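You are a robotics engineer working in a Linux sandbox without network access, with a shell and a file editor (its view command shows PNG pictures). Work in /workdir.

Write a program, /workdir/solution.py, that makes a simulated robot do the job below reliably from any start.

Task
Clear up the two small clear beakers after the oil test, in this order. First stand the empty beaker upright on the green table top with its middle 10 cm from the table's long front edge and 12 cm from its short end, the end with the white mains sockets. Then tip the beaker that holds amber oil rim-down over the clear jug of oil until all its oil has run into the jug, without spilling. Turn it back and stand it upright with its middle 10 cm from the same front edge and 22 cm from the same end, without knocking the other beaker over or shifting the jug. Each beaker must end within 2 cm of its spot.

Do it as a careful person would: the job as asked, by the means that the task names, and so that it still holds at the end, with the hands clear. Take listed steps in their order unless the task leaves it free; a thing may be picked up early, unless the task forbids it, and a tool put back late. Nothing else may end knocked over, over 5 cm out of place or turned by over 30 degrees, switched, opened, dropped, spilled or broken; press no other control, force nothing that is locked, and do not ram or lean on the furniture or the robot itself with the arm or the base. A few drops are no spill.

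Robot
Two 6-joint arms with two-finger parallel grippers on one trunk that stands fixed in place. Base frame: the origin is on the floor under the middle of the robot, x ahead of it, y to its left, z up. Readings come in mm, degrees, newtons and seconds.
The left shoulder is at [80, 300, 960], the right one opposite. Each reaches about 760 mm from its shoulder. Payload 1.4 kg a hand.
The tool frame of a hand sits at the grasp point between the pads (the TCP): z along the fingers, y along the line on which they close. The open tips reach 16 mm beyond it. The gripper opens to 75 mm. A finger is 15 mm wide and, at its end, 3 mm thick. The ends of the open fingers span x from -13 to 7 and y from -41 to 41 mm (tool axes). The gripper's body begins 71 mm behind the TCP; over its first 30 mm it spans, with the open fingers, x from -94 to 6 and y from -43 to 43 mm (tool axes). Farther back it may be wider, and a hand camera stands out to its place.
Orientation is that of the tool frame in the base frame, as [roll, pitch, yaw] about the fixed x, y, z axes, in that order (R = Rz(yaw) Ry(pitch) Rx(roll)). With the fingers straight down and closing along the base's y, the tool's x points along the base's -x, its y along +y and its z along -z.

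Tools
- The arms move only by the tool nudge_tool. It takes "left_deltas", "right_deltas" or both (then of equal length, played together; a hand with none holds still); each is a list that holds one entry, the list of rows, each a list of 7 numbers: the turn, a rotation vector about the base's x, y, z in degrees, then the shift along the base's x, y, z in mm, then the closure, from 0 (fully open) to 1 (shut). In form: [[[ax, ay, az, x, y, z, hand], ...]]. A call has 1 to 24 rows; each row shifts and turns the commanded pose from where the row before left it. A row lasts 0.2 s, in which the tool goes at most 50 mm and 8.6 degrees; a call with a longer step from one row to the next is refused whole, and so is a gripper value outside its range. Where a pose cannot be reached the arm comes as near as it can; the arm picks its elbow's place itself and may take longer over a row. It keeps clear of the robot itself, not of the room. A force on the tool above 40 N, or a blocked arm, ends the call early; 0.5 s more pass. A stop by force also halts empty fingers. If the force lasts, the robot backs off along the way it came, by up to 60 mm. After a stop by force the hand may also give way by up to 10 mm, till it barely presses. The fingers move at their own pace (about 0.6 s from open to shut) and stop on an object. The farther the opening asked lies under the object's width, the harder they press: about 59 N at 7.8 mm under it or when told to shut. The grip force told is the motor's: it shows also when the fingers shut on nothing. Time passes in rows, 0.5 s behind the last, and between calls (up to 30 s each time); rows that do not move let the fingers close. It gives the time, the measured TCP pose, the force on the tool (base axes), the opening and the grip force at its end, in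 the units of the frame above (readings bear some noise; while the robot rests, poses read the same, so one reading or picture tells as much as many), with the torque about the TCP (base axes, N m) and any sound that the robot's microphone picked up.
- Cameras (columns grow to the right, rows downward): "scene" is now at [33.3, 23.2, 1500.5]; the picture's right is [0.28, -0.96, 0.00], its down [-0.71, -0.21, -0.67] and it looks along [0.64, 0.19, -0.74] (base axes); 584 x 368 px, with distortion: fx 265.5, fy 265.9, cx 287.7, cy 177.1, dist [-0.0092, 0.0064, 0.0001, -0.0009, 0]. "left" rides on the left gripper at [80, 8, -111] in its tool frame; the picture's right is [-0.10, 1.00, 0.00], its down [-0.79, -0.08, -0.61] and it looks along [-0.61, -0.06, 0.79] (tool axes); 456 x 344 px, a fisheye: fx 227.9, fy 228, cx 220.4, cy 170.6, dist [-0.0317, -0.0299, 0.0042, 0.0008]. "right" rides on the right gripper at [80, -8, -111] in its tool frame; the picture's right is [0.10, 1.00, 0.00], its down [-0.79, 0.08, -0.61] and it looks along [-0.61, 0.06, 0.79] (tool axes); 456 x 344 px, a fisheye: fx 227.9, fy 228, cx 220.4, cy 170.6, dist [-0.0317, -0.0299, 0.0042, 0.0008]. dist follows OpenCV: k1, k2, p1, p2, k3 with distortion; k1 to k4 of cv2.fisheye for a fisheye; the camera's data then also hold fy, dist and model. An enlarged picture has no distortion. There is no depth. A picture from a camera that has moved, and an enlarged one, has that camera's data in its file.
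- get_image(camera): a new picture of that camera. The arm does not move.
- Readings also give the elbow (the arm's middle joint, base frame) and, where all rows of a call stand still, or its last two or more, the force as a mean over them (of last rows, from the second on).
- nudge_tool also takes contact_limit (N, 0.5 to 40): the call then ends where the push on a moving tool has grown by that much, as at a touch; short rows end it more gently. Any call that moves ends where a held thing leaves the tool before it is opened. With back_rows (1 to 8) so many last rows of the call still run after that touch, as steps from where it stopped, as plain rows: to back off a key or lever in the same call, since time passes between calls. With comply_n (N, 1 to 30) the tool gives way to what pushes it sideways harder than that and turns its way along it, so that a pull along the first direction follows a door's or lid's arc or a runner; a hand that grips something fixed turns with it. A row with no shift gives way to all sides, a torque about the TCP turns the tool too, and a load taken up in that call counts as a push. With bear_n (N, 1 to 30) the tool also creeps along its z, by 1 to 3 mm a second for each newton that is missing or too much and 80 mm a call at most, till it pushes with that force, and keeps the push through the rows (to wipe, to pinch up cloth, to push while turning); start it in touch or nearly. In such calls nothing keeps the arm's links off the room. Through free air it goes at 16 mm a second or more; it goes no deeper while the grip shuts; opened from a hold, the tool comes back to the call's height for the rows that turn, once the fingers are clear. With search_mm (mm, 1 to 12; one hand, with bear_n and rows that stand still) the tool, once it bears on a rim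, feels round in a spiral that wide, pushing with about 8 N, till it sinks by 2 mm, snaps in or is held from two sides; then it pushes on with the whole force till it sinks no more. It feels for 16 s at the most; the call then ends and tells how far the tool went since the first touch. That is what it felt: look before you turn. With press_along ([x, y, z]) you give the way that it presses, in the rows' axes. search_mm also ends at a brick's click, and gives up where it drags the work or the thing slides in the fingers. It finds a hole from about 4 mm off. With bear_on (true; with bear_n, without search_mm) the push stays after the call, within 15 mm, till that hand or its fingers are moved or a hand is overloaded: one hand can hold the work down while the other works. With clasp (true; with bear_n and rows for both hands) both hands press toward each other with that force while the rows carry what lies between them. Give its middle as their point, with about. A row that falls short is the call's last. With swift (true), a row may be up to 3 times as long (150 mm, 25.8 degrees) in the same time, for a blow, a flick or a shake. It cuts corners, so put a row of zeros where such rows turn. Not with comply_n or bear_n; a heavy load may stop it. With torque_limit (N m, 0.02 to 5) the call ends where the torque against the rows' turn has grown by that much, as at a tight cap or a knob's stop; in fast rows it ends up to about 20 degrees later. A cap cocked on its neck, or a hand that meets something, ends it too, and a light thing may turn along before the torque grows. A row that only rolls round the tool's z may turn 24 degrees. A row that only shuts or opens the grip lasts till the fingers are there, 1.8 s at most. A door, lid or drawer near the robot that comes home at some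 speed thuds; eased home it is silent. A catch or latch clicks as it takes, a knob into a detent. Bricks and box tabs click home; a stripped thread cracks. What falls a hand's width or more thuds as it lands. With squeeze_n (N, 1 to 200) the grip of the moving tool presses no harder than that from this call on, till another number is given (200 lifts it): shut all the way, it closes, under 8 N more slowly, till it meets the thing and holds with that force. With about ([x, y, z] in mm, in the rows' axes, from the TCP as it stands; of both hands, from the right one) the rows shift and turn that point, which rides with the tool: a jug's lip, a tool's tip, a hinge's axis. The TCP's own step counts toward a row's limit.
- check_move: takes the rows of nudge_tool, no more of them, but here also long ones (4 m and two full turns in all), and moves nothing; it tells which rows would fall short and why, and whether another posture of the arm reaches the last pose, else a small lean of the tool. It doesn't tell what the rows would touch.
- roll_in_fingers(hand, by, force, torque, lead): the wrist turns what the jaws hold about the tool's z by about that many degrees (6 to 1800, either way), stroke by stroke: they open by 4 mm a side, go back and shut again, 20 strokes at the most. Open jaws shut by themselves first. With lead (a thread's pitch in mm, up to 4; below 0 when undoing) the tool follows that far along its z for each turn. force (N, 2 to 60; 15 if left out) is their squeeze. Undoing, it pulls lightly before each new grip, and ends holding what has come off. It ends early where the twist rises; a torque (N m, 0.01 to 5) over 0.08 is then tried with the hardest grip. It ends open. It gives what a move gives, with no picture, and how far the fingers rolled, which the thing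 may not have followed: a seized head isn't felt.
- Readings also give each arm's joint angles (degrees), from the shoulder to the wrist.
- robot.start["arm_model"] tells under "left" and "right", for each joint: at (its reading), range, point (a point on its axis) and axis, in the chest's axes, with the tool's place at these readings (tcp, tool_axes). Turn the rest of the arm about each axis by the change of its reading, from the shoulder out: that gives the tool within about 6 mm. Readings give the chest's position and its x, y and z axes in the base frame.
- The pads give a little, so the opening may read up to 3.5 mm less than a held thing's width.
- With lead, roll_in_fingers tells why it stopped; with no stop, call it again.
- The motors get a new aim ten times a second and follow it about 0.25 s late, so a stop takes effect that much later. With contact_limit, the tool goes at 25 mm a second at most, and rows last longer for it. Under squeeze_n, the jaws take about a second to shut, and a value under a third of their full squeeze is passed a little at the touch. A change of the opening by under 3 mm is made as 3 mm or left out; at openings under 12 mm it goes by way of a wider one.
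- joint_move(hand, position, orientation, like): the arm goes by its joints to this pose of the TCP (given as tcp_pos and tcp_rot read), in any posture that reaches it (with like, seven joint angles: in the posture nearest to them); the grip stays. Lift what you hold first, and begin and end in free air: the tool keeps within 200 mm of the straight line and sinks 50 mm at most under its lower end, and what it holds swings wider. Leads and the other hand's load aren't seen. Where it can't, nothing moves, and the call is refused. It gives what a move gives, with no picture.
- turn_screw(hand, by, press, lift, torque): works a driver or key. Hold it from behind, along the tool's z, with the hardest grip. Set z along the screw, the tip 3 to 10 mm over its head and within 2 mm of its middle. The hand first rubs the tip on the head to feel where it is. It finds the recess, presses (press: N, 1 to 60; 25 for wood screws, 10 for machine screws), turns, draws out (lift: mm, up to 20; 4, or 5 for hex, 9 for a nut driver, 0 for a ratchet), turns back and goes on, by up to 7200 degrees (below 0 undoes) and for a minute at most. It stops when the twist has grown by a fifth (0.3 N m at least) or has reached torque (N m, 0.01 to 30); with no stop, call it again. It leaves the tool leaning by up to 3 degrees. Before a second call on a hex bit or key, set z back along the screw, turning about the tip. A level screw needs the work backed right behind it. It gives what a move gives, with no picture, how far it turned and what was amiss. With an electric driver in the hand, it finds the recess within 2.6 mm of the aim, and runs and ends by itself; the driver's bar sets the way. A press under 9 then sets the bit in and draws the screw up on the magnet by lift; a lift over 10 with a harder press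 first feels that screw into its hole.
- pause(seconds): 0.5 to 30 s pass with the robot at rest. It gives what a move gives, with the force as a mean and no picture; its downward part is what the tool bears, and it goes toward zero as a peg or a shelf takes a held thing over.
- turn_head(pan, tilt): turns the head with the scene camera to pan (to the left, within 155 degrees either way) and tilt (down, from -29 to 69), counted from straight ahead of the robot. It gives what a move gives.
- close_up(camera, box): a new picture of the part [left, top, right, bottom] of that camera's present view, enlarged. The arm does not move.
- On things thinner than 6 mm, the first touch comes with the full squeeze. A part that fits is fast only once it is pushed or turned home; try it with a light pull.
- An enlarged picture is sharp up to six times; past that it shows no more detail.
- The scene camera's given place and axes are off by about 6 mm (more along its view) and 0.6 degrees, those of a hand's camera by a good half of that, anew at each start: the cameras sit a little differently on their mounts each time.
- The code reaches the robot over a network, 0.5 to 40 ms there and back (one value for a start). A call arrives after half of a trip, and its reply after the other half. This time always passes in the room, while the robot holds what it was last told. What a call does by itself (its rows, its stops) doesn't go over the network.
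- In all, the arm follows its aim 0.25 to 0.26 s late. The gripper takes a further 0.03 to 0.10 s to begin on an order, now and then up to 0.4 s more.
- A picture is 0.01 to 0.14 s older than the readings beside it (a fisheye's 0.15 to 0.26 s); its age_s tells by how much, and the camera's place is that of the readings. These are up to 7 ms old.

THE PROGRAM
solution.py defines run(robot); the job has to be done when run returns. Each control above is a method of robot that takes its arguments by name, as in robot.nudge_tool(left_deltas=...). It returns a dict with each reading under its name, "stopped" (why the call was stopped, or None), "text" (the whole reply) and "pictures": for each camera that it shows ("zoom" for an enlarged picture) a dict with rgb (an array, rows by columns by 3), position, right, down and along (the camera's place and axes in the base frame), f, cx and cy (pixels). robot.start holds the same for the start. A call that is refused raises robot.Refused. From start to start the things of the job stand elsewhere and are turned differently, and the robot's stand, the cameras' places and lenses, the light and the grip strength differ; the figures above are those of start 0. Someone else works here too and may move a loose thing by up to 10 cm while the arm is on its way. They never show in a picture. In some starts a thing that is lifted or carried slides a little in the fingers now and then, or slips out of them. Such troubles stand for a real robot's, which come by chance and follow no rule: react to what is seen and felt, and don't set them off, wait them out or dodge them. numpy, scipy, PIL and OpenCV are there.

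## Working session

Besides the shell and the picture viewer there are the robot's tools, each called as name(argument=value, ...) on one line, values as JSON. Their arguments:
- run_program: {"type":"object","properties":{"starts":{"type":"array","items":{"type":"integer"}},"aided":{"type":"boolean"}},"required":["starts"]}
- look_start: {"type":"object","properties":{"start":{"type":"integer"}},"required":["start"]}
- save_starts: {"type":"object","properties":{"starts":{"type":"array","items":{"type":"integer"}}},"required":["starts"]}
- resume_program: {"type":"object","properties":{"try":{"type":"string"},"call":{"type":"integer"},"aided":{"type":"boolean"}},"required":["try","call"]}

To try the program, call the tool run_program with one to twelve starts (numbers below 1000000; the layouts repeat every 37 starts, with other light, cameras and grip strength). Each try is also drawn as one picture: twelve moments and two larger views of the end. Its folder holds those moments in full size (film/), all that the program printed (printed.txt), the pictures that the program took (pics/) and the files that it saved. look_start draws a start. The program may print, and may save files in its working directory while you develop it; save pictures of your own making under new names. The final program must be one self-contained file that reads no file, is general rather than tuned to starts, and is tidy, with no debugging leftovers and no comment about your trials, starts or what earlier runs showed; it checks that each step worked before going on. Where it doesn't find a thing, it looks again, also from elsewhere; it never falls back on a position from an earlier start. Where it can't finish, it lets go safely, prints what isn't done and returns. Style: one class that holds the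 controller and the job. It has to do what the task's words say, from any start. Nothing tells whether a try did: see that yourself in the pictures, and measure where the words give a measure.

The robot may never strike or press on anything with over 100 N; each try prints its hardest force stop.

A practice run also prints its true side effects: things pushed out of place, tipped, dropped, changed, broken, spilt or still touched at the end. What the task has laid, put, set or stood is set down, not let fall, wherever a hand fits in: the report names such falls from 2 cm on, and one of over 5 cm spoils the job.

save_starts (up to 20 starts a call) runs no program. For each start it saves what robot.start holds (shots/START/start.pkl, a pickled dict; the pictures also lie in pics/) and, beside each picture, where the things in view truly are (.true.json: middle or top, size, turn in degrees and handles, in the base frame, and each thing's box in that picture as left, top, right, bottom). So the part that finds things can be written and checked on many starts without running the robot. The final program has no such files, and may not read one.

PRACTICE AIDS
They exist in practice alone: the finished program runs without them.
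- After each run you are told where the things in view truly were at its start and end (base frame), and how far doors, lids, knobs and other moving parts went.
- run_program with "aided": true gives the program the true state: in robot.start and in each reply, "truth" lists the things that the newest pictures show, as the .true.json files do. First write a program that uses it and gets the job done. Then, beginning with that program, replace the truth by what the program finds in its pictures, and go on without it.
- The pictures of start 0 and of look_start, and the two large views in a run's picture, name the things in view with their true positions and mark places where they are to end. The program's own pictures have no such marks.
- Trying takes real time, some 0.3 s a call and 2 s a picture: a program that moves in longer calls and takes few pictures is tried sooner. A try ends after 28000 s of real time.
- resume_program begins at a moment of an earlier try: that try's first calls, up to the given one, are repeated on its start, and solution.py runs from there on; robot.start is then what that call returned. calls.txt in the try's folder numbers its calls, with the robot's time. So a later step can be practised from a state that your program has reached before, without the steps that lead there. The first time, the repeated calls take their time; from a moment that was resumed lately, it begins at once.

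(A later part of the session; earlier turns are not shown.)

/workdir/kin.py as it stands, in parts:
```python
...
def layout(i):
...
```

View /workdir/runs/022_start1032/film.png

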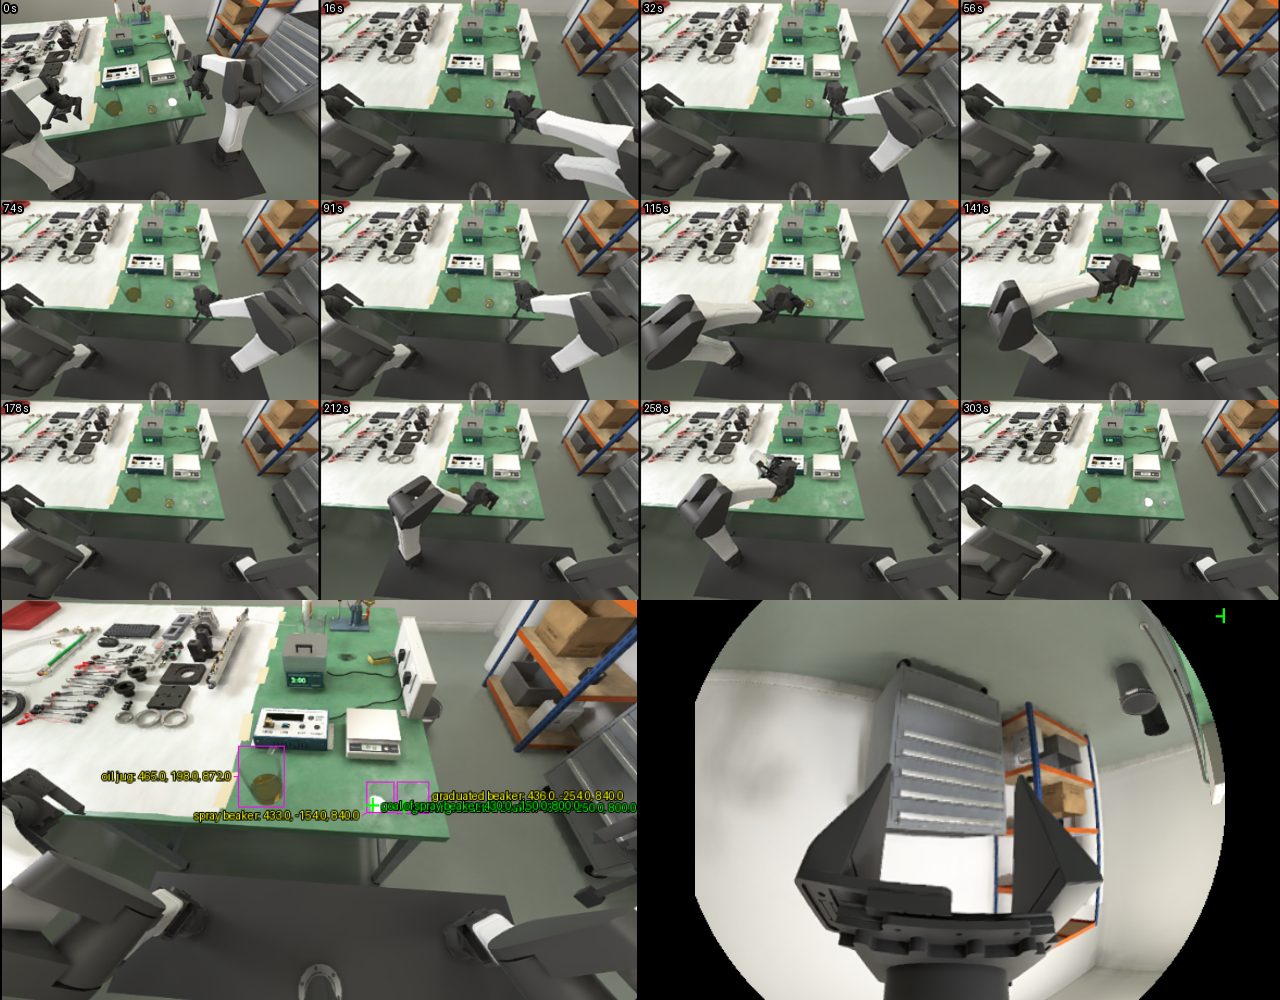

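```bash
cd /workdir && cmp solution.py runs/022_start1032/solution.py && echo same; python3 -c "
import kin,numpy as np
for s in range(1022,1034):
    L=kin.layout(s%37); print(s, np.round(L['gG'][:2]), np.round(L['gS'][:2]))
"; cat solution.py | sed -n 1,400p
```

```text
same
1022 [ 480. -200.] [ 480. -100.]
1023 [ 580. -200.] [ 580. -100.]
1024 [ 430. -200.] [ 430. -100.]
1025 [ 430. -250.] [ 430. -150.]
1026 [ 480. -250.] [ 480. -150.]
1027 [ 480. -300.] [ 480. -200.]
1028 [ 430. -250.] [ 430. -150.]
1029 [ 339. -128.] [410. -57.]
1030 [ 480. -200.] [ 480. -100.]
1031 [ 339. -198.] [ 410. -127.]
1032 [ 430. -250.] [ 430. -150.]
1033 [ 580. -300.] [ 580. -200.]
"""Stand the empty beaker on its spot, pour the other one into the jug and stand it beside the first.

Lengths are in mm, angles in degrees.  A thing's place is the middle of its foot.  A hand's stance is
(x, y, z, heading, slant): the fingers point along the heading and down by the slant, and close level.
"""
import itertools

import cv2
import numpy as np
from scipy.interpolate import interp1d
from scipy.ndimage import map_coordinates
from scipy.spatial.transform import Rotation, Slerp

UP = np.array([0.0, 0.0, 1.0])
SIDE = {"left": 1, "right": -1}

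TABLE_HEIGHT = 800.0
EDGE_DROP = 4.0  # the green is seen to end that far under the top
EMPTY, OILED = "empty beaker", "oil beaker"
SPOTS = {EMPTY: (120.0, 100.0), OILED: (220.0, 100.0)}  # from the end, from the front
FREE_STRIP = (900.0, 285.0)  # along the front edge, and back to the instruments
INSTRUMENT_HEIGHT = 90.0

BEAKER = (33.5, 35.8, 78.0)  # foot radius, rim radius, height
WALL_EDGES = ((0.0, 32.5, 1.0), (7.0, 35.0, 30.0))  # foot and sides as seen from near: from, radius, height
OIL_EDGES = ((2.5, 30.8, 1.0), (4.0, 31.3, 12.0))
JUG = (49.0, 60.0, 145.0)
JUG_OIL = (46.5, 47.5, 39.0)
HANDLE = ((64, 134), (80, 133), (92, 126), (97, 110), (96, 90), (95.5, 70), (95, 50), (94, 35))  # radius, height
JUG_PARTS = ((0, 60), (96, 12), (76, 12), (-54, 20))  # body, handle and spout: toward the handle, radius
SURE = 0.65  # match of an outline from which a thing counts as found

GRIP_HEIGHT = 53.0
GRIP_SLANT = 30.0
LOWEST_HOLD = 85.0  # of a foot under the tool: a beaker that slides is caught by its rim
CARRY_HEIGHT = 26.0  # a beaker has not far to fall, and the hand's camera sees it against the green top
SPOT_TOLERANCE = 11.0
APPROACH = ((100.0, 60.0), (62.0, 10.0), (36.0, 0.0), (22.0, 0.0))  # behind and above the grip
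OVER_ALL = 1010.0, 1055.0  # heights for an empty hand and a loaded one
PARKED = (200.0, 560.0, 1040.0, 60.0, 50.0)
POUR_TILTS = (115.0, 150.0)  # least and most
BRIMMING_TILT = 58.0  # no oil runs out before it
LAST_LOOK_TILT = 45.0
TILT_STEP = 5.0
POUR_STRETCHES = ((0, 28), (0, 25), (12, 20), (28, 15))  # for ever farther jugs: the aim's shift, the gap over the rim
LIP_SHORT = 12.0  # of the jug's middle
DRAIN_SECONDS = 10.0
BEARABLE = 1.6  # strain
MOST_STEPS = 20
MOST_REPEATS = 5  # of one setback

# The left arm: its root, its links, its wrist in the tool frame, and the ranges of its joints after the first.
ARM_ROOT = (60.0, 300.0, 960.0)
LINKS = (20.0, 264.0, 252.2, 74.0)
FOREARM_KINK = 13.76
WRIST = (-44.2, 0.0, -166.3)
JOINT_RANGES = ((-88, 118), (0, 175), (-88, 88), (-88, 88), (-118, 118))
DECK = (170.0, 860.0)  # front and top of the room that the arms leave round the trunk's deck

# Balls (x, y, z, radius) in the tool frame that cover the open hand, its wrist, its camera and that camera's sight.
HAND = np.array([(x, side * y, z, 2) for side in (1, -1) for x, y, z in (
    (4, 39, 14), (4, 43, -10), (4, 50, -30), (4, 60, -52), (4, 60, -66), (4, 42, -85), (-8, 39, 14),
    (-28, 41, -10), (-48, 46, -30), (-25, 60, -58), (-55, 60, -58), (-92, 55, -52), (-92, 55, -66),
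    (-92, 42, -100))] + [(4, 0, -72, 2), (-92, 0, -66, 2), (-44, 0, -110, 32), (-44, 0, -166, 52),
                         (15, 0, -120, 8), (40, 0, -120, 8), (63, 0, -120, 8), (88, 0, -120, 14),
                         (30, 0, -70, 18)], float)


def unit(vector):
    return vector / np.linalg.norm(vector, axis=-1, keepdims=True)


def level(heading):
    """The level unit vector with that heading."""
    angle = np.radians(heading)
    return np.stack([np.cos(angle), np.sin(angle), np.zeros_like(angle)], -1)


def grid(*ranges):
    """All combinations of values about zero, each given as (greatest, step)."""
    values = [step * np.arange(-(most // step), most // step + 1) for most, step in ranges]
    return np.stack(np.meshgrid(*values, indexing="ij"), -1).reshape(-1, len(ranges))


def turn(vector):
    """Rotation matrices of rotation vectors."""
    vector = np.asarray(vector, float)
    return Rotation.from_rotvec(vector.reshape(-1, 3), degrees=True).as_matrix().reshape(vector.shape + (3,))


def turn_between(old, new):
    return Rotation.from_matrix(new @ old.T).as_rotvec(degrees=True)


def stance_pose(stance):
    """The tool's places and axes (as columns) in these stances."""
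    stance = np.asarray(stance, float)
    slant = np.radians(stance[..., 4:5])
    across = level(stance[..., 3] + 90)
    along = np.cos(slant) * level(stance[..., 3]) - np.sin(slant) * UP
    return stance[..., :3], np.stack([np.cross(across, along), across, along], -1)


def beaker_frame(axis):
    """Ahead, sideways and up (as rows, in the tool frame) for a beaker with that axis between the fingers."""
    ahead = unit(np.cross((0, 1, 0), axis))
    return np.array([ahead, np.cross(axis, ahead), axis])


def project(picture, points):
    """Pixels of these points; a lens's slight distortion is left out, enlarged pictures have none."""
    offset = points - picture["position"]
    flat = np.stack([offset @ picture["right"], offset @ picture["down"]], -1)
    depth = (offset @ picture["along"])[..., None]
    if picture.get("model") == "fisheye":
        radius = np.linalg.norm(flat, axis=-1, keepdims=True) + 1e-9
        flat = flat / radius * np.arctan2(radius, depth)
    else:
        flat = flat / np.maximum(depth, 1.0)
    return picture["f"] * flat + (picture["cx"], picture["cy"])


def sample(image, pixels, outside=0.0):
    return map_coordinates(image, [pixels[..., 1], pixels[..., 0]], order=1, cval=outside)


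def shades(picture, blur=1.0):
    """Clear plastic shows as paleness against the green top, oil as amber."""
    smooth = cv2.GaussianBlur(picture["rgb"].astype(np.float32), (0, 0), blur) + 8
    red, green, blue = np.log(smooth).transpose(2, 0, 1)
    return {"pale": (red + blue) / 2 - green, "amber": red - blue, "red": red - green,
            "light": (red + green + blue) / 3, "green": smooth[..., 1] - (smooth[..., 0] + smooth[..., 2]) / 2}


def outline(eye, foot, shape, axis=UP, count=16):
    """Points round a vessel's outline as seen from the eye (foot, side, rim, side), and their tangents."""
    low, high, height = shape
    sight = eye - foot
    rise = (sight * axis).sum(-1, keepdims=True)
    toward = sight - rise * axis
    span = np.linalg.norm(toward, axis=-1, keepdims=True)
    toward = toward / span
    across = np.cross(axis, toward)
    half = np.arccos(np.clip((low + (high - low) / height * rise) / span, -1, 1))
    part = (np.arange(count) + 0.5) / count
    near, far, edge = half * (2 * part - 1), half + 2 * (np.pi - half) * part, half + 0 * part
    angle = np.concatenate([np.where(rise > 0, near, far[..., ::-1]), edge,
                            np.where(rise > height, far, near[..., ::-1]), -edge], -1)[..., None]
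    up = np.concatenate([0 * part, part, 0 * part + 1, part[::-1]])[:, None]
    spoke = np.cos(angle) * toward[..., None, :] + np.sin(angle) * across[..., None, :]
    axis = axis[..., None, :]
    points = foot[..., None, :] + (low + (high - low) * up) * spoke + height * up * axis
    tangents = np.where((up == 0) | (up == 1), np.cross(axis, spoke), axis + (high - low) / height * spoke)
    return points, tangents


def outward(picture, points, tangents, inside):
    """Pixels of these edge points, and the edge's normals in the picture that lead away from inside."""
    pixels = project(picture, points)
    normals = unit(project(picture, points + tangents) - pixels)[..., ::-1] * (1, -1)
    away = ((pixels - project(picture, inside)) * normals).sum(-1, keepdims=True)
    return pixels, np.where(away < 0, -normals, normals)


def edge_sensor(image, faint):
    """A function that tells, from -1 to 1, how surely the image falls off at pixels along normals."""
    slope = -np.stack(np.gradient(image))
    down, across = slope / np.sqrt((slope ** 2).sum(0) + faint ** 2)
    return lambda pixels, normals: sample(across, pixels) * normals[..., 0] + sample(down, pixels) * normals[..., 1]


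def wall_sensor(picture, distance, by_oil):
    """The same for the outermost edge of oil, or of a clear wall, which pales the green top and dims glare."""
    scale = picture["f"] / distance
    shade = shades(picture, 0.4 * scale)
    red = np.clip(shade["red"] - np.percentile(shade["red"], 25), -0.1, 0.3)
    glare = np.maximum(shade["light"] - np.median(shade["light"][red < 0]), 0)
    cues = [(np.clip(shade["amber"], 0.1, 0.7), 0.08, 0.4)] if by_oil else [(red, 0.03, 0.3), (-glare, 0.06, -0.2)]

    def sense(pixels, normals, step=0.6):
        senses, outermost = [], 1.0
        for image, faint, outside in cues:
            inner, outer, beyond = (sample(image, pixels + scale * mm * normals, outside)
                                    for mm in (-step, step, step + 4))
            outermost = outermost / (1 + (np.maximum(outer - beyond, 0) / 0.1) ** 2)
            senses.append(outermost * (beyond < outside) * (inner - outer) / np.hypot(inner - outer, faint))
        return np.max(senses, axis=0)

    return sense


def fit_edges(picture, sense, model, guess, doubt, reaches):
    """Adjusts a model (values -> points, tangents, inside) to the edges sensed within so many pixels of it.

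    Returns the values and, for each point, whether it lies on an edge.
    """
    values = guess = np.asarray(guess, float)
    stiffness = np.diag(np.broadcast_to(2.0 / np.asarray(doubt), guess.shape) ** 2)
    for reach in reaches:
        pixels, normals = outward(picture, *model(values))
        offsets = np.arange(-reach, reach + 0.1, 0.25)
        falls = sense(pixels + offsets[:, None, None] * normals, normals)
        best = falls.argmax(0)
        clear = np.clip(falls.max(0), 0, 1) * (np.abs(offsets[best]) < reach)
        slopes = np.array([((project(picture, model(values + nudge)[0]) - pixels) * normals).sum(1)
                           for nudge in np.eye(len(values))])
        change = np.zeros(len(values))
        for scale in np.geomspace(reach, reach / 3, 8):
            weighted = slopes * clear ** 2 / (1 + ((change @ slopes - offsets[best]) / scale) ** 2) ** 2
            change = np.linalg.solve(weighted @ slopes.T + stiffness,
                                     weighted @ offsets[best] + stiffness @ (guess - values))
        values = values + change
    return values, (clear > 0.45) & (np.abs(change @ slopes - offsets[best]) < 0.6 * reach)


class BeakerJob:
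    """The controller of both arms and the job that they do."""

    class Setback(Exception):
        """A step did not work; the hands are cleared, the table is looked over and it is tried anew."""

    def __init__(self, robot):
        self.robot, self.state = robot, robot.start
        self.closure = dict.fromkeys(SIDE, 0.0)
        self.offset = {hand: np.zeros(3) for hand in SIDE}  # an arm's readings less the head camera's measure
        self.trim = {hand: np.eye(3) for hand in SIDE}  # a tool's read axes in its true ones
        self.lead = {hand: np.zeros(3) for hand in SIDE}  # how far a tool's command lies beyond its reading
        self.eyes = {hand: self.hand_camera(hand) for hand in SIDE}
        self.eye_quality = dict.fromkeys(SIDE, 0.0)
        self.view = self.gaze = self.corner = self.edges = self.handle = None
        self.places, self.in_sight = {}, set()
        self.poor_views = []  # places at which a hand's camera missed a beaker, and the ways that it looked
        self.holder = self.held = self.grasp = None  # the grasp is the beaker's foot and axis in the tool frame
        self.oil_left, self.pours = True, 0
        self.settings = dict.fromkeys(SPOTS, 0)  # how often each beaker has been stood down
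        self.troubles, self.done = [], False  # the setbacks since the last step that went through

    # ---------------------------------------------------------------- moving

    def reading(self, hand):
        angles = self.state[hand + "_tcp_rot"]
        return np.array(self.state[hand + "_tcp_pos"]), Rotation.from_euler("xyz", angles, degrees=True).as_matrix()

    def pose(self, hand):
        """The tool's place and axes, corrected by what its camera has seen."""
        place, axes = self.reading(hand)
        return place - self.offset[hand], axes @ self.trim[hand].T

    def stance(self, hand):
        place, axes = self.pose(hand)
        heading = np.degrees(np.arctan2(-axes[0, 1], axes[1, 1]))
        return np.r_[place, heading, np.degrees(np.arctan2(-axes[2, 2], axes[:, 2] @ level(heading)))]

    def gripping(self, hand):
        return self.closure[hand] > 0 and 62 < self.state[hand + "_opening"] < 73.5

    def nudge(self, hand, rows):
        """Plays rows (turn, shift) and checks that the arm ran free and still holds what it held."""
        aim = self.reading(hand)[0] + self.lead[hand] + np.sum(rows, axis=0)[3:]
        rows = [[*map(float, row), self.closure[hand]] for row in rows]
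        self.state = self.robot.nudge_tool(**{hand + "_deltas": [rows]})
        cut_short = self.state["stopped"] or "short" in self.state["text"]
        self.lead[hand] = np.zeros(3) if cut_short else aim - self.reading(hand)[0]
        if hand == self.holder and not self.gripping(hand):
            self.places[self.held] = self.held_foot() * (1, 1, 0) + TABLE_HEIGHT * UP
            self.holder = None
            raise self.Setback(f"the {self.held} slipped out of the fingers")
        if self.state["stopped"]:
            raise self.Setback(f"the {hand} arm was stopped: {self.state['stopped']}")

    def follow(self, hand, places, axes, pace=1.0, slack=False):
        """Takes the tool through these poses; pace 1 is 150 mm or 30 degrees a second.

        With slack, the push that friction took up is let off first, so that the tool does not run wide.
        """
        place, turned = self.pose(hand)
        places, turns = np.vstack([place, places]), Rotation.from_matrix([turned, *axes])
        angles = np.degrees((turns[1:] * turns[:-1].inv()).magnitude())
        lengths = np.maximum(np.linalg.norm(np.diff(places, axis=0), axis=1) / 30, angles / 6) / pace + 1e-6
        marks = np.r_[0, np.cumsum(lengths)]
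        times = np.linspace(0, marks[-1], int(marks[-1]) + 2)
        places, turns = interp1d(marks, places, axis=0)(times), Slerp(marks, turns)(times)
        rows = np.c_[(turns[1:] * turns[:-1].inv()).as_rotvec(degrees=True), np.diff(places, axis=0)]
        for part in np.array_split(np.arange(len(rows)), len(rows) // 22 + 1):
            place, turned = self.pose(hand)
            lag = np.r_[turn_between(turned, turns[int(part[0])].as_matrix()), places[part[0]] - place]
            if np.linalg.norm(lag[3:]) > 50 or np.linalg.norm(lag[:3]) > 20:
                raise self.Setback(f"the {hand} arm did not follow its path")
            let_off = [np.r_[0, 0, 0, np.clip(lag[3:] - self.lead[hand], -25, 25)]] if slack else []
            lag[3:] *= not slack
            self.nudge(hand, [*let_off, *(rows[part] + lag / len(part)), np.zeros(6)])

    def reach(self, hand, place, axes, sideways=2.0, tries=4):
        """Goes straight to a pose, and on by what friction leaves of the way, but does not bear down."""
        push = 0.0
        for _ in range(tries):
            here, turned = self.pose(hand)
            miss = place - here
            if abs(miss @ axes[:, 1]) < sideways and np.linalg.norm(miss) < 3 * sideways and \
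                    np.linalg.norm(turn_between(turned, axes)) < 2:
                break
            self.follow(hand, [place], [axes], 0.4)
            push += self.pose(hand)[0][2] - place[2]
            if push > 28:
                self.nudge(hand, [np.r_[0, 0, 0, min(push, 45) * UP], np.zeros(6)])
                raise self.Setback(f"the {hand} hand has come down on something")
        if np.linalg.norm(place - self.pose(hand)[0]) > 15:
            raise self.Setback(f"the {hand} hand did not get where it should")

    def set_fingers(self, hand, closure):
        self.closure[hand] = closure
        self.nudge(hand, np.zeros((6, 6)))

    def held_foot(self):
        place, axes = self.pose(self.holder)
        return place + axes @ self.grasp[0]

    # ---------------------------------------------------------------- the head's camera

    def on_table(self, along, back):
        """The place that far from the table's end and from its front edge."""
        return self.corner + np.multiply.outer(along, self.edges[0]) + np.multiply.outer(back, self.edges[1])

    def from_edges(self, places):
        return (places - self.corner) @ np.linalg.pinv(self.edges)

    def enlarge(self, camera, view, points, margin):
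        """An enlarged picture of the part of that camera's view which holds these points."""
        pixels = project(view, np.reshape(points, (-1, 3)))
        size = np.array(view["rgb"].shape[1::-1])
        low = np.clip(pixels.min(0) - margin, 0, size - 40)
        high = np.clip(pixels.max(0) + margin, low + 40, size)
        return self.robot.close_up(camera=camera, box=[int(value) for value in (*low, *high)])["pictures"]["zoom"]

    def aim_head(self, pan, tilt):
        self.state = self.robot.turn_head(pan=float(pan), tilt=float(tilt))
        self.view = self.robot.get_image(camera="scene")["pictures"]["scene"]

    def overview(self):
        """A picture of the strip along the table's front edge."""
        strip = self.on_table(*np.meshgrid((-50, FREE_STRIP[0]), (-50, FREE_STRIP[1])))
        return self.enlarge("scene", self.view, [strip, strip + BEAKER[2] * UP], 4)

    def rough_corner(self):
        """Takes the near corner of the green top from the head's plain view; tells whether there is one."""
        pale = shades(self.view)["pale"]
        grey, green = np.percentile(pale, (65, 4))
        cell, origin = 5.0, np.array([0.0, -1200.0])
        ground = np.stack(np.meshgrid(np.arange(0, 1700, cell), np.arange(-1200, 1200, cell), TABLE_HEIGHT), -1)
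        mask = sample(pale, project(self.view, ground[:, :, 0])) < (grey + green) / 2
        mask = cv2.morphologyEx(mask.astype(np.uint8), cv2.MORPH_OPEN, np.ones((9, 9), np.uint8))
        shapes = cv2.findContours(mask, cv2.RETR_EXTERNAL, cv2.CHAIN_APPROX_NONE)[0]
        shapes = [shape for shape in shapes if cv2.contourArea(shape) * cell ** 2 > 1e5]
        if not shapes:
            return False
        border = origin + cell * np.concatenate(shapes)[:, 0]
        choices = []
        for heading in np.arange(0.0, 360.0):
            edges = level(np.array([heading, heading - 90]))
            spread = border @ edges[:, :2].T
            least = np.percentile(spread, 2, axis=0)
            close = (spread - least).max(1) < 600
            support = (np.abs(spread[close] - least) < 9).sum(0).min()
            corner = least @ edges + TABLE_HEIGHT * UP
            if least[1] > 0 and support > 25:
                choices.append((support - np.linalg.norm(least) / 5, corner, edges))
        if choices:
            _, self.corner, self.edges = max(choices, key=lambda choice: choice[0])
        return bool(choices)

    def exact_corner(self, picture):
        """Fits the top's front edge and end in an enlarged picture; tells whether both are there."""
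        green = shades(picture, 0.8)["green"]
        stations, depths = np.arange(40.0, 440.0, 4.0), np.arange(55.0, -45.0, -0.5)
        lines = []
        for edge, inward in (self.edges, self.edges[::-1]):
            ground = self.corner - EDGE_DROP * UP + stations[:, None, None] * edge + depths[:, None] * inward
            profiles = sample(green, project(picture, ground), np.nan).reshape(-1, 5, len(depths)).mean(1)
            falls = np.nan_to_num((profiles[:, :-10] - profiles[:, 10:]) / np.nanpercentile(profiles, 80))
            found = []
            for station, fall in zip(stations.reshape(-1, 5).mean(1), falls):
                first = np.argmax(fall > max(0.2, 0.45 * fall.max()))
                if fall[first] > 0.2:
                    found.append((station, depths[first + 5 + fall[first:first + 10].argmax()]))
            if len(found) < 8:
                return False
            along, depth = np.transpose(found)
            tries = [np.polyfit(*np.transpose(pair), 1) for pair in itertools.combinations(found, 2)]
            agree = max((np.abs(np.polyval(line, along) - depth) < 1.5 for line in tries), key=np.sum)
            if agree.sum() < 8:
                return False
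            slope, shift = np.polyfit(along[agree], depth[agree], 1)
            lines.append((self.corner + shift * inward, unit(edge + slope * inward)))
        edges = np.array([direction for _, direction in lines])
        if abs(edges[0] @ edges[1]) > 0.06:
            return False
        self.corner = lines[0][0] + edges[0] * ((lines[1][0] - lines[0][0]) @ np.linalg.pinv(edges))[0]
        self.edges = edges
        return True
```

View /workdir/runs/022_start1029/film.png

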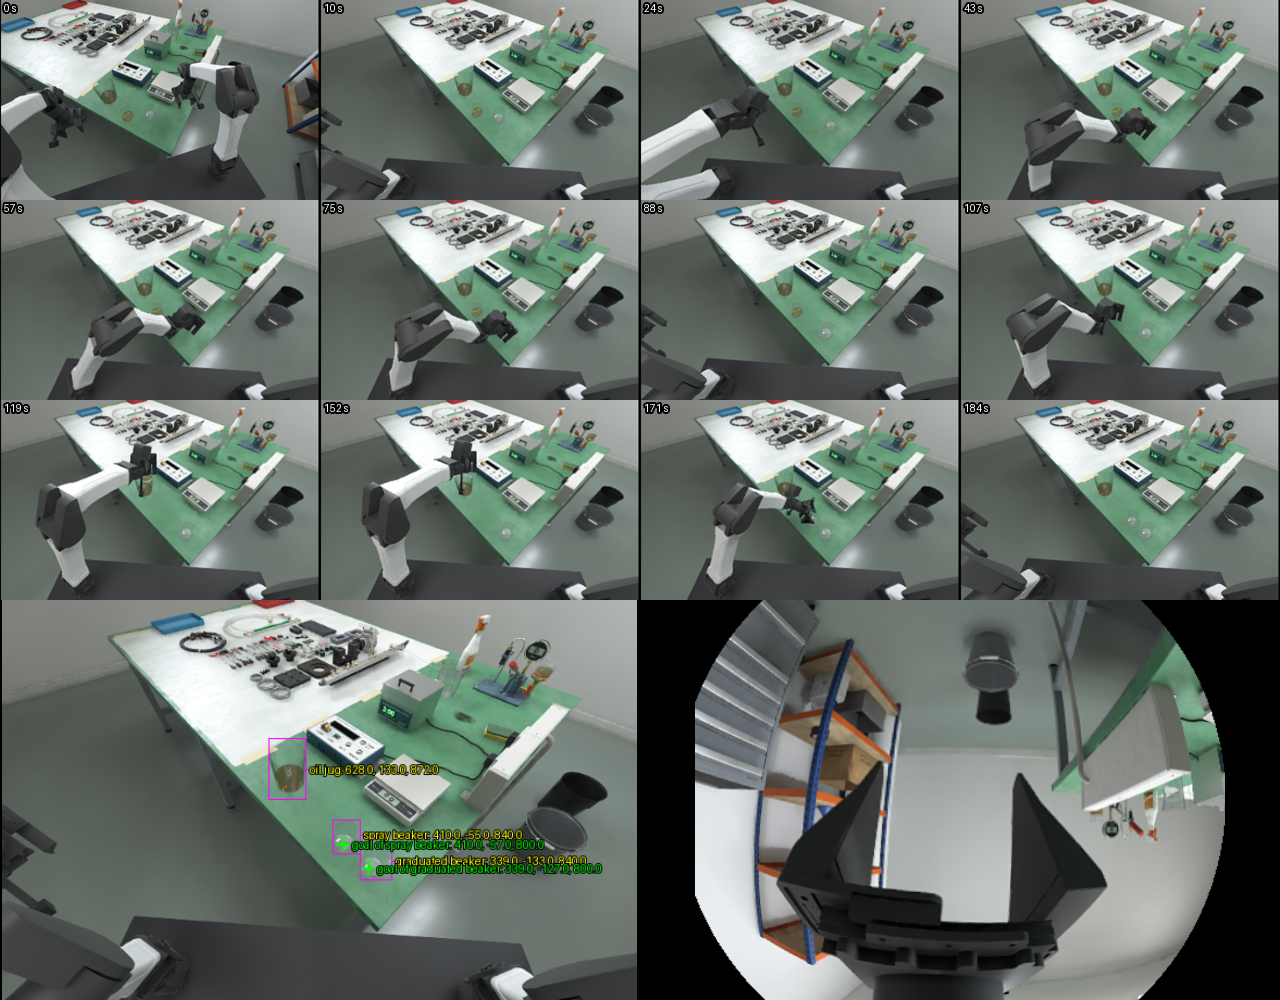

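View /workdir/runs/022_start1031/film.png

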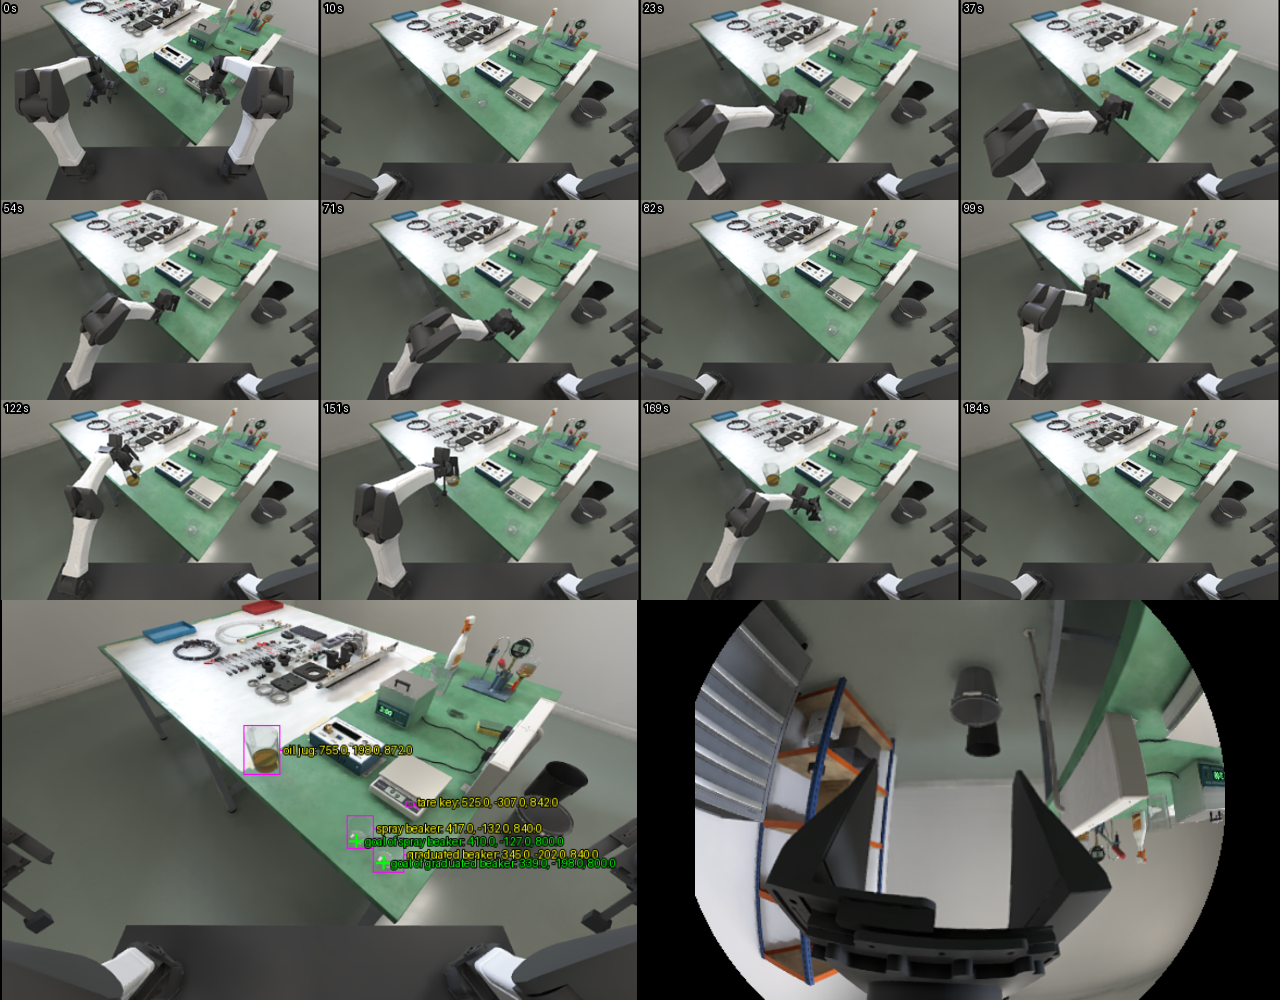

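```bash
cd /workdir && sed -n 400,1018p solution.py | cut -c1-140 | sed -n 330,620p; echo ------; for r in $(ls runs | cut -d_ -f1 | sort -u); do n=$(ls -d runs/${r}_* | wc -l); s=$(grep -l "slipped out" runs/${r}_*/printed.txt 2>/dev/null | wc -l); h=$(grep -h "^CARRY_HEIGHT" $(ls -d runs/${r}_* | head -1)/solution.py | cut -c1-22); echo "$r tries=$n slipouts=$s $h"; done
```

```text
    def free_place(self, name):
        """A place off the spots where both hands can set that beaker down and take it up."""
        places = self.on_table(*np.meshgrid(np.arange(70, 600, 30.0), np.arange(70, 220, 30.0))).reshape(-1, 3)
        others = [place for other, place in self.places.items() if other != name]
        others += [self.on_table(*spot) for spot in SPOTS.values()]
        cost = sum(self.best_heading(hand, name, places)[0] for hand in SIDE)
        cost += sum(np.exp((100 - np.linalg.norm(places - other, axis=1)) / 15) for other in others)
        return places[(cost + np.linalg.norm(places - self.places[name], axis=1) / 2000).argmin()]

    def tipping(self, hand, grasp, side, stretch, tilts, headings):
        """Poses (by tilt and heading) that tip the beaker over the part of its rim which lies that far to the side."""
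        foot, axis = grasp
        nearer, gap = POUR_STRETCHES[stretch]
        upright, balls = beaker_frame(axis), self.balls(grasp)
        lip = foot + BEAKER[2] * axis + BEAKER[1] * level(side) @ upright
        axes = turn(np.outer(headings, UP)) @ (turn(np.outer(tilts, (0, 1, 0))) @ turn(-side * UP) @ upright)[:, None]
        homeward = unit((np.multiply(ARM_ROOT, (1, SIDE[hand], 1)) - self.places["jug"]) * (1, 1, 0))
        nearer += min(stretch, 2) * 45 * np.clip(1 - tilts / BRIMMING_TILT, 0, 1)
        places = nearer[:, None, None] * homeward - LIP_SHORT * level(headings) - axes @ lip
        middles = places[..., None, :] + balls[:, :3] @ np.swapaxes(axes, -1, -2)
        beside = np.min([np.linalg.norm(middles[..., :2] - out * self.handle[:2], axis=-1) - radius
                         for out, radius in JUG_PARTS], 0) - balls[:, 3] - gap
        places[..., 2] += JUG[2] + gap + (balls[:, 3] - middles[..., 2] - np.maximum(beside, 0)).max(-1)
        return self.places["jug"] + places, axes

    def pour_plans(self, hand, grasp):
        """Ways to tip a beaker so held over the jug, best first: the cost, and a pose for every step of tilt."""
        tilts, headings = np.arange(0.0, POUR_TILTS[1] + 1, TILT_STEP), np.arange(-180.0, 180.0, 3.0)
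        swerves, plans = np.arange(-4, 5), []
        for stretch in range(len(POUR_STRETCHES)):
            for side in np.outer((45, 60) if stretch < 2 else (60, 66), (1, -1)).flat:
                places, axes = self.tipping(hand, grasp, side, stretch, tilts, headings)
                strain = np.exp(np.minimum(3 - self.leeway(hand, places, axes), 100) / 4)
                costs, choices = [strain[0] + abs(side) / 200 + (abs(side) > 60) + stretch ** 2 / 2], []
                for row in strain[1:]:
                    options = np.array([np.roll(costs[-1], swerve) + 0.007 * swerve ** 2 for swerve in swerves])
                    choices.append(swerves[options.argmin(0)])
                    costs.append(options.min(0) + row / 3)
                costs = np.array(costs) + np.interp(tilts, (0, *POUR_TILTS), (300, 3, 0))[:, None]
                last, heading = np.unravel_index(costs.argmin(), costs.shape)
                path = [heading]
                for choice in choices[:last][::-1]:
                    path.insert(0, (path[0] - choice[path[0]]) % len(headings))
                path = np.arange(last + 1), path
                if strain[path].max() < 3 * BEARABLE and tilts[last] >= POUR_TILTS[0]:
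                    plans.append((costs.min(), places[path], axes[path]))
        return sorted(plans, key=lambda plan: plan[0])

    # ---------------------------------------------------------------- the job

    def park(self, hand):
        """Draws the open hand back from what it is round and takes it out of the head camera's way."""
        goal = np.multiply(PARKED, (1, SIDE[hand], 1, SIDE[hand], 1))
        place, axes = self.pose(hand)
        if np.linalg.norm(place - goal[:3]) < 60:
            return
        if self.closure[hand]:
            self.set_fingers(hand, 0.0)
        stance = self.stance(hand)
        if self.places and place[2] < TABLE_HEIGHT + BEAKER[2] + 20 and stance[4] < 60:
            near = min(np.linalg.norm((place - other)[:2]) for other in self.places.values())
            way = [place - max(back - near, 0) * level(stance[3]) + up * UP for back, up in APPROACH[1::-1]]
            self.follow(hand, way, [axes, axes], 0.5)
        self.travel(hand, goal)

    def pick_up(self, hand, name):
        """Steers the open fingers round the beaker by the hand's camera, grips it and lifts it a little."""
        place = self.places[name]
        strain, heading = self.best_heading(hand, name, place)
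        if strain > BEARABLE:
            raise self.Setback(f"there is no room to grip the {name}")
        self.travel(hand, self.stance_at(place, heading, *APPROACH[0]))
        if self.anything_moved():
            raise self.Setback("something on the table has been moved")
        self.adjust_eye(hand)
        for stage, (back, up) in enumerate(APPROACH):
            tool, axes = stance_pose(self.stance_at(place, heading, back, up))
            for _ in range(3):
                self.reach(hand, tool, axes, 0.7 if back < 40 else 2.0)
                self.locate_hand(hand, name, stage == 0)
                if abs((tool - self.pose(hand)[0]) @ axes[:, 1]) < back / 20 + up:
                    break
        self.reach(hand, *stance_pose(self.stance_at(place, heading)), 1.2, 3)
        tool, axes = self.pose(hand)
        foot, axis = (place - tool) @ axes * (1, 0, 1), unit(UP @ axes * (1, 0, 1))
        self.set_fingers(hand, 1.0)
        if not self.gripping(hand):
            raise self.Setback(f"the fingers did not get the {name}")
        self.holder, self.held, self.grasp = hand, name, (foot, axis)
        self.reach(hand, tool + CARRY_HEIGHT * UP, axes, 2.5, 3)
        self.check_grasp()
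        beside = self.grasp[0] + GRIP_HEIGHT * self.grasp[1] - (foot + GRIP_HEIGHT * axis)
        self.offset[hand] += axes @ beside * (1, 1, 0)  # a beaker slides downward only; the rest was misjudged

    def line_up(self):
        """Brings the held beaker to the jug and gives the poses that tip it, or None if it must be gripped anew."""
        hand, choice = self.holder, 0
        self.anything_moved()
        for _ in range(5):
            plans = self.pour_plans(hand, self.grasp) if self.firmly_held() else []
            if not plans:
                return None
            _, places, axes = plans[choice % min(len(plans), 2)]
            self.travel(hand, np.r_[places[0], np.degrees(np.arctan2(-axes[0, 0, 1], axes[0, 1, 1])), GRIP_SLANT])
            self.reach(hand, places[0], axes[0], 3.0)
            foot = self.grasp[0]
            self.check_grasp()
            if not self.anything_moved() and np.linalg.norm(self.grasp[0] - foot) < 8:
                if "jug" in self.in_sight or choice == 2:
                    return places, axes
                choice += 1
        raise self.Setback("the jug is not where it was seen")

    def pour(self, places, axes):
        """Tips the held beaker over the jug, with a last look before the oil runs, drains it and turns it back."""
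        hand, dry = self.holder, int(LAST_LOOK_TILT / TILT_STEP)
        try:
            self.follow(hand, places[1:dry + 1], axes[1:dry + 1], 0.6)
            self.reach(hand, places[dry], axes[dry], 3.0, 2)
            if self.anything_moved():
                raise self.Setback("something on the table has been moved")
            self.pours += 1
            self.follow(hand, places[dry + 1:], axes[dry + 1:], 0.35)
            self.state = self.robot.pause(seconds=DRAIN_SECONDS)
            self.oil_left = False
        finally:
            reached = (axes * self.pose(hand)[1]).sum((1, 2)).argmax()
            self.follow(hand, places[reached::-1], axes[reached::-1], 0.7)

    def fits(self, hand, name, place):
        """Whether there is room for that hand to stand that beaker at that place."""
        room = min(np.linalg.norm(place[:2] - middle[:2]) - radius for middle, radius, _, _ in self.obstacles(name))
        return room > BEAKER[1] + 6 and self.best_heading(hand, name, place)[0] < BEARABLE

    def on_spot(self, name):
        """Whether that beaker has been stood on its spot; each new setting is judged a little more mildly."""
        miss = np.linalg.norm(self.from_edges(self.places[name]) - SPOTS[name])
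        return self.settings[name] > 0 and miss < min(SPOT_TOLERANCE + 2 * (self.settings[name] - 1), 17)

    def grip_strain(self, name):
        return min(self.best_heading(hand, name, self.places[name])[0] for hand in SIDE)

    def hems_in(self):
        """Whether the empty beaker, once on its spot, would make the other one hard to take up."""
        if self.on_spot(OILED) and not self.oil_left:
            return False
        here = self.places.pop(EMPTY)
        alone = self.grip_strain(OILED)
        self.places[EMPTY] = self.on_table(*SPOTS[EMPTY])
        beside, self.places[EMPTY] = self.grip_strain(OILED), here
        return beside > max(0.85 * BEARABLE, alone + 0.2)

    def destination(self):
        """The held beaker's spot if its turn has come and this hand gets there, else a place between."""
        hand, name = self.holder, self.held
        if name == EMPTY:
            choices = [] if self.hems_in() else [self.on_table(*SPOTS[name])]
        elif self.oil_left:
            choices = [] if self.firmly_held() else [self.places[name]]
        else:
            choices = [self.on_table(*SPOTS[name])]
        return next((place for place in choices if self.fits(hand, name, place)), self.free_place(name))

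    def touch_down(self, hand, goal):
        """Lowers the hand in short steps till the table holds it up, then takes the push off."""
        heights = [self.pose(hand)[0][2]]
        for step in range(1, 20):
            miss = (goal - self.pose(hand)[0]) * (1, 1, 0)
            self.nudge(hand, [np.r_[0, 0, 0, np.clip(0.4 * miss, -3, 3) - 4 * UP], np.zeros(6)])
            heights.append(self.pose(hand)[0][2])
            stalled = step > 1 and heights[-3] - heights[-1] < 3
            push = -self.lead[hand][2]
            if stalled and push > (11 if heights[-1] < goal[2] + 4 else 18) or 4 * step + heights[-1] - heights[0] > 30:
                self.nudge(hand, [np.r_[0, 0, 0, np.clip(push - 4, 0, 20) * UP], np.zeros(6)])
                return
        raise self.Setback("the table was not felt")

    def let_go(self, goal):
        """Opens the fingers once the table bears the held beaker, with the tool at about that place."""
        hand = self.holder
        self.touch_down(hand, goal)
        self.places[self.held], self.holder = self.held_foot() * (1, 1, 0) + TABLE_HEIGHT * UP, None
        self.settings[self.held] += 1
        self.set_fingers(hand, 0.0)

    def set_down(self):
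        """Carries the held beaker to its place, stands it there and lets go."""
        hand, name = self.holder, self.held
        for _ in range(3):
            place = self.destination()
            heading = self.best_heading(hand, name, place)[1]
            self.travel(hand, self.stance_at(place, heading, up=CARRY_HEIGHT))
            if not self.anything_moved():
                break
        for height in (CARRY_HEIGHT - 4, 10):
            if not self.check_grasp() and height == 10:
                break
            foot, axis = self.grasp
            choices = stance_pose([(0, 0, 0, heading, GRIP_SLANT + more) for more in range(-10, 21)])[1]
            lowest = (choices[:, 2] @ (HAND[:, :3] - foot).T - HAND[:, 3]).min(1)
            axes = choices[(choices[:, 2] @ axis + np.minimum(lowest, 14)).argmax()]
            tool = place - axes @ foot
            self.reach(hand, tool + height * UP, axes, 1.5, 3)
        self.let_go(tool)

    def next_beaker(self):
        """The beaker to take up next, or None when the job is done."""
        if not self.on_spot(EMPTY):
            room = any(self.fits(hand, EMPTY, self.on_table(*SPOTS[EMPTY])) for hand in SIDE)
            order = (EMPTY, OILED) if room and not self.hems_in() else (OILED, EMPTY)
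        elif self.oil_left or not self.on_spot(OILED):
            order = (OILED, EMPTY) if self.hems_in() else (OILED,)
        else:
            return None
        return next((name for name in order if self.grip_strain(name) < BEARABLE), order[0])

    def pour_due(self, name):
        return name == OILED and self.oil_left and self.on_spot(EMPTY)

    def best_hand(self, name):
        """The hand that gets at the beaker best and can do with it what comes next."""
        axes = stance_pose([0, 0, 0, 0, GRIP_SLANT])[1]

        def cost(hand):
            if self.pour_due(name):
                plans = self.pour_plans(hand, (-GRIP_HEIGHT * UP @ axes, UP @ axes))
                onward = min(plans[0][0] / 4, 0.9 * BEARABLE) if plans else np.inf
            else:
                onward = self.best_heading(hand, name, self.on_table(*SPOTS[name]))[0]
            first = self.best_heading(hand, name, self.places[name])[0]
            return first + 100 * (first > BEARABLE) + (onward if onward < BEARABLE else 2 * BEARABLE)

        return min(SIDE, key=cost)

    def step(self):
        """Takes one beaker one stage further, or finds the job done."""
        if self.holder is None:
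            for hand in sorted(SIDE, key=lambda hand: self.pose(hand)[0][2]):
                self.park(hand)
            if self.gaze is None:
                self.find_table()
            self.survey()
            name = self.next_beaker()
            if name is None:
                self.done = True
                return
            self.pick_up(self.best_hand(name), name)
        poses = self.line_up() if self.pour_due(self.held) else None
        if poses:
            self.pour(*poses)
        self.set_down()

    def attempt(self, action, *arguments):
        """Tells whether the action went through, and prints why if it did not."""
        try:
            action(*arguments)
        except (self.Setback, self.robot.Refused, np.linalg.LinAlgError) as trouble:
            print(f"Setback: {trouble}.")
            self.troubles.append(str(trouble))
            return False
        return True

    def give_up(self):
        """Stands down what is held, clears the hands and says what is not done."""
        if self.holder:
            self.attempt(self.set_down)
        if self.holder:
            self.attempt(self.let_go, self.pose(self.holder)[0] - (self.held_foot()[2] - TABLE_HEIGHT) * UP)
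        undone = [f"the {name} is not seen on its spot" for name in SPOTS if not (self.places and self.on_spot(name))]
        undone += ["the oil is not poured"] * self.oil_left
        for hand in SIDE:
            if hand == self.holder or not self.attempt(self.park, hand):
                undone.append(f"the {hand} hand is not clear")
        print(f"Not done: {'; '.join(undone) or 'the last check'}.")

    def run(self):
        for _ in range(MOST_STEPS):
            if self.attempt(self.step):
                self.troubles.clear()
            elif self.troubles.count(self.troubles[-1]) >= MOST_REPEATS:
                break
            if self.done:
                print("Done: the oil is poured and both beakers stand on their spots.")
                return
        self.give_up()


def run(robot):
    BeakerJob(robot).run()
------
002 tries=1 slipouts=0 
004 tries=1 slipouts=0 
005 tries=1 slipouts=0 
006 tries=1 slipouts=0 
007 tries=1 slipouts=0 
008 tries=12 slipouts=0 
009 tries=1 slipouts=0 
010 tries=1 slipouts=0 CARRY_HEIGHT = 28.0
011 tries=8 slipouts=0 CARRY_HEIGHT = 28.0
012 tries=6 slipouts=0 CARRY_HEIGHT = 28.0
013 tries=6 slipouts=0 CARRY_HEIGHT = 28.0
014 tries=10 slipouts=2 CARRY_HEIGHT = 45.0
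015 tries=1 slipouts=0 
016 tries=1 slipouts=0 
017 tries=10 slipouts=2 CARRY_HEIGHT = 45.0
018 tries=1 slipouts=0 CARRY_HEIGHT = 45.0
019 tries=10 slipouts=0 CARRY_HEIGHT = 26.0  #
020 tries=12 slipouts=0 CARRY_HEIGHT = 26.0  #
021 tries=12 slipouts=0 CARRY_HEIGHT = 26.0  #
022 tries=12 slipouts=0 CARRY_HEIGHT = 26.0  #grep: runs/002_start1/solution.py: No such file or directory
```

```bash
cd /workdir && for f in $(grep -l "slipped out" runs/*/printed.txt); do echo "=== $f"; grep -n -E "Setback|Done|Not done" $f | cut -c1-200; n=$(grep -n "slipped out" $f | head -1 | cut -d: -f1); sed -n "$((n>14?n-14:1)),$((n+10))p" $f | cut -c1-230; done; echo; for d in runs/014_* runs/017_* runs/018_* runs/015_* runs/016_*; do echo "$d: $(grep -E 'Setback|Done|Not done' $d/printed.txt | cut -c1-70 | tr '\n' '|')"; done
```

```text
=== runs/014_start90/printed.txt
14:Not done: the empty beaker is not seen on its spot; the oil beaker is not seen on its spot; the oil is not poured.
Trying anew: the hand's camera does not show the empty beaker where it should be.
Trying anew: the oil beaker slipped out of the fingers.
Trying anew: the jug and two upright beakers were not found.
Trying anew: the jug and two upright beakers were not found.
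Trying anew: the jug and two upright beakers were not found.
Trying anew: the jug and two upright beakers were not found.
Trying anew: the jug and two upright beakers were not found.
Trying anew: the jug and two upright beakers were not found.
Trying anew: the jug and two upright beakers were not found.
Trying anew: the jug and two upright beakers were not found.
Trying anew: the jug and two upright beakers were not found.
Trying anew: the jug and two upright beakers were not found.
=== runs/014_start94/printed.txt
5:Done: the oil is poured and both beakers stand on their spots.
Trying anew: the hand's camera does not show the empty beaker where it should be.
Trying anew: the hand's camera does not show the empty beaker where it should be.
Trying anew: the left arm was stopped: stopped in row 9 (left hand): the held thing left the tool; the commanded pose is now the measured one.
Trying anew: the oil beaker slipped out of the fingers.
Done: the oil is poured and both beakers stand on their spots.
=== runs/017_start90/printed.txt
1:Setback: the hand's camera does not show the oil beaker where it should be.
2:Setback: the oil beaker slipped out of the fingers.
3:Setback: the jug and two upright beakers were not found.
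4:Setback: the jug and two upright beakers were not found.
5:Setback: the jug and two upright beakers were not found.
6:Setback: the jug and two upright beakers were not found.
7:Setback: the jug and two upright beakers were not found.
8:Not done: the oil beaker is not seen on its spot.
Setback: the hand's camera does not show the oil beaker where it should be.
Setback: the oil beaker slipped out of the fingers.
Setback: the jug and two upright beakers were not found.
Setback: the jug and two upright beakers were not found.
Setback: the jug and two upright beakers were not found.
Setback: the jug and two upright beakers were not found.
Setback: the jug and two upright beakers were not found.
Not done: the oil beaker is not seen on its spot.
=== runs/017_start97/printed.txt
1:Setback: the oil beaker slipped out of the fingers.
2:Done: the oil is poured and both beakers stand on their spots.
Setback: the oil beaker slipped out of the fingers.
Done: the oil is poured and both beakers stand on their spots.

runs/014_start40: Done: the oil is poured and both beakers stand on their spots.|
runs/014_start62: Done: the oil is poured and both beakers stand on their spots.|
runs/014_start78: Done: the oil is poured and both beakers stand on their spots.|
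runs/014_start83: Done: the oil is poured and both beakers stand on their spots.|
runs/014_start84: Done: the oil is poured and both beakers stand on their spots.|
runs/014_start85: Done: the oil is poured and both beakers stand on their spots.|
runs/014_start88: Done: the oil is poured and both beakers stand on their spots.|
runs/014_start90: Not done: the empty beaker is not seen on its spot; the oil beaker is |
runs/014_start91: Done: the oil is poured and both beakers stand on their spots.|
runs/014_start94: Done: the oil is poured and both beakers stand on their spots.|
runs/017_start100: Setback: the jug and two upright beakers were not found.|Setback: the jug and two upright beakers were not found.|Setback: the jug and two upright beakers were not found.|Setback: the jug and two upright beakers were not found.|Setback: the jug and two upright beakers were not found.|Not done: the empty beaker is not seen on its spot; the oil beaker is |
runs/017_start101: Done: the oil is poured and both beakers stand on their spots.|
runs/017_start102: Done: the oil is poured and both beakers stand on their spots.|
runs/017_start62: Setback: the hand's camera does not show the oil beaker where it shoul|Setback: there is no room to grip the oil beaker.|Setback: there is no room to grip the oil beaker.|Setback: there is no room to grip the oil beaker.|Setback: there is no room to grip the oil beaker.|Setback: there is no room to grip the oil beaker.|Not done: the oil beaker is not seen on its spot; the oil is not poure|
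runs/017_start90: Setback: the hand's camera does not show the oil beaker where it shoul|Setback: the oil beaker slipped out of the fingers.|Setback: the jug and two upright beakers were not found.|Setback: the jug and two upright beakers were not found.|Setback: the jug and two upright beakers were not found.|Setback: the jug and two upright beakers were not found.|Setback: the jug and two upright beakers were not found.|Not done: the oil beaker is not seen on its spot.|
runs/017_start94: Done: the oil is poured and both beakers stand on their spots.|
runs/017_start95: Setback: the hand's camera does not show the empty beaker where it sho|Setback: the jug and two upright beakers were not found.|Setback: the jug and two upright beakers were not found.|Setback: the jug and two upright beakers were not found.|Done: the oil is poured and both beakers stand on their spots.|
runs/017_start96: Setback: the hand's camera does not show the empty beaker where it sho|Done: the oil is poured and both beakers stand on their spots.|
runs/017_start97: Setback: the oil beaker slipped out of the fingers.|Done: the oil is poured and both beakers stand on their spots.|
runs/017_start98: Done: the oil is poured and both beakers stand on their spots.|
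runs/018_start0: 
runs/015_start78: 
runs/016_start78: 
```

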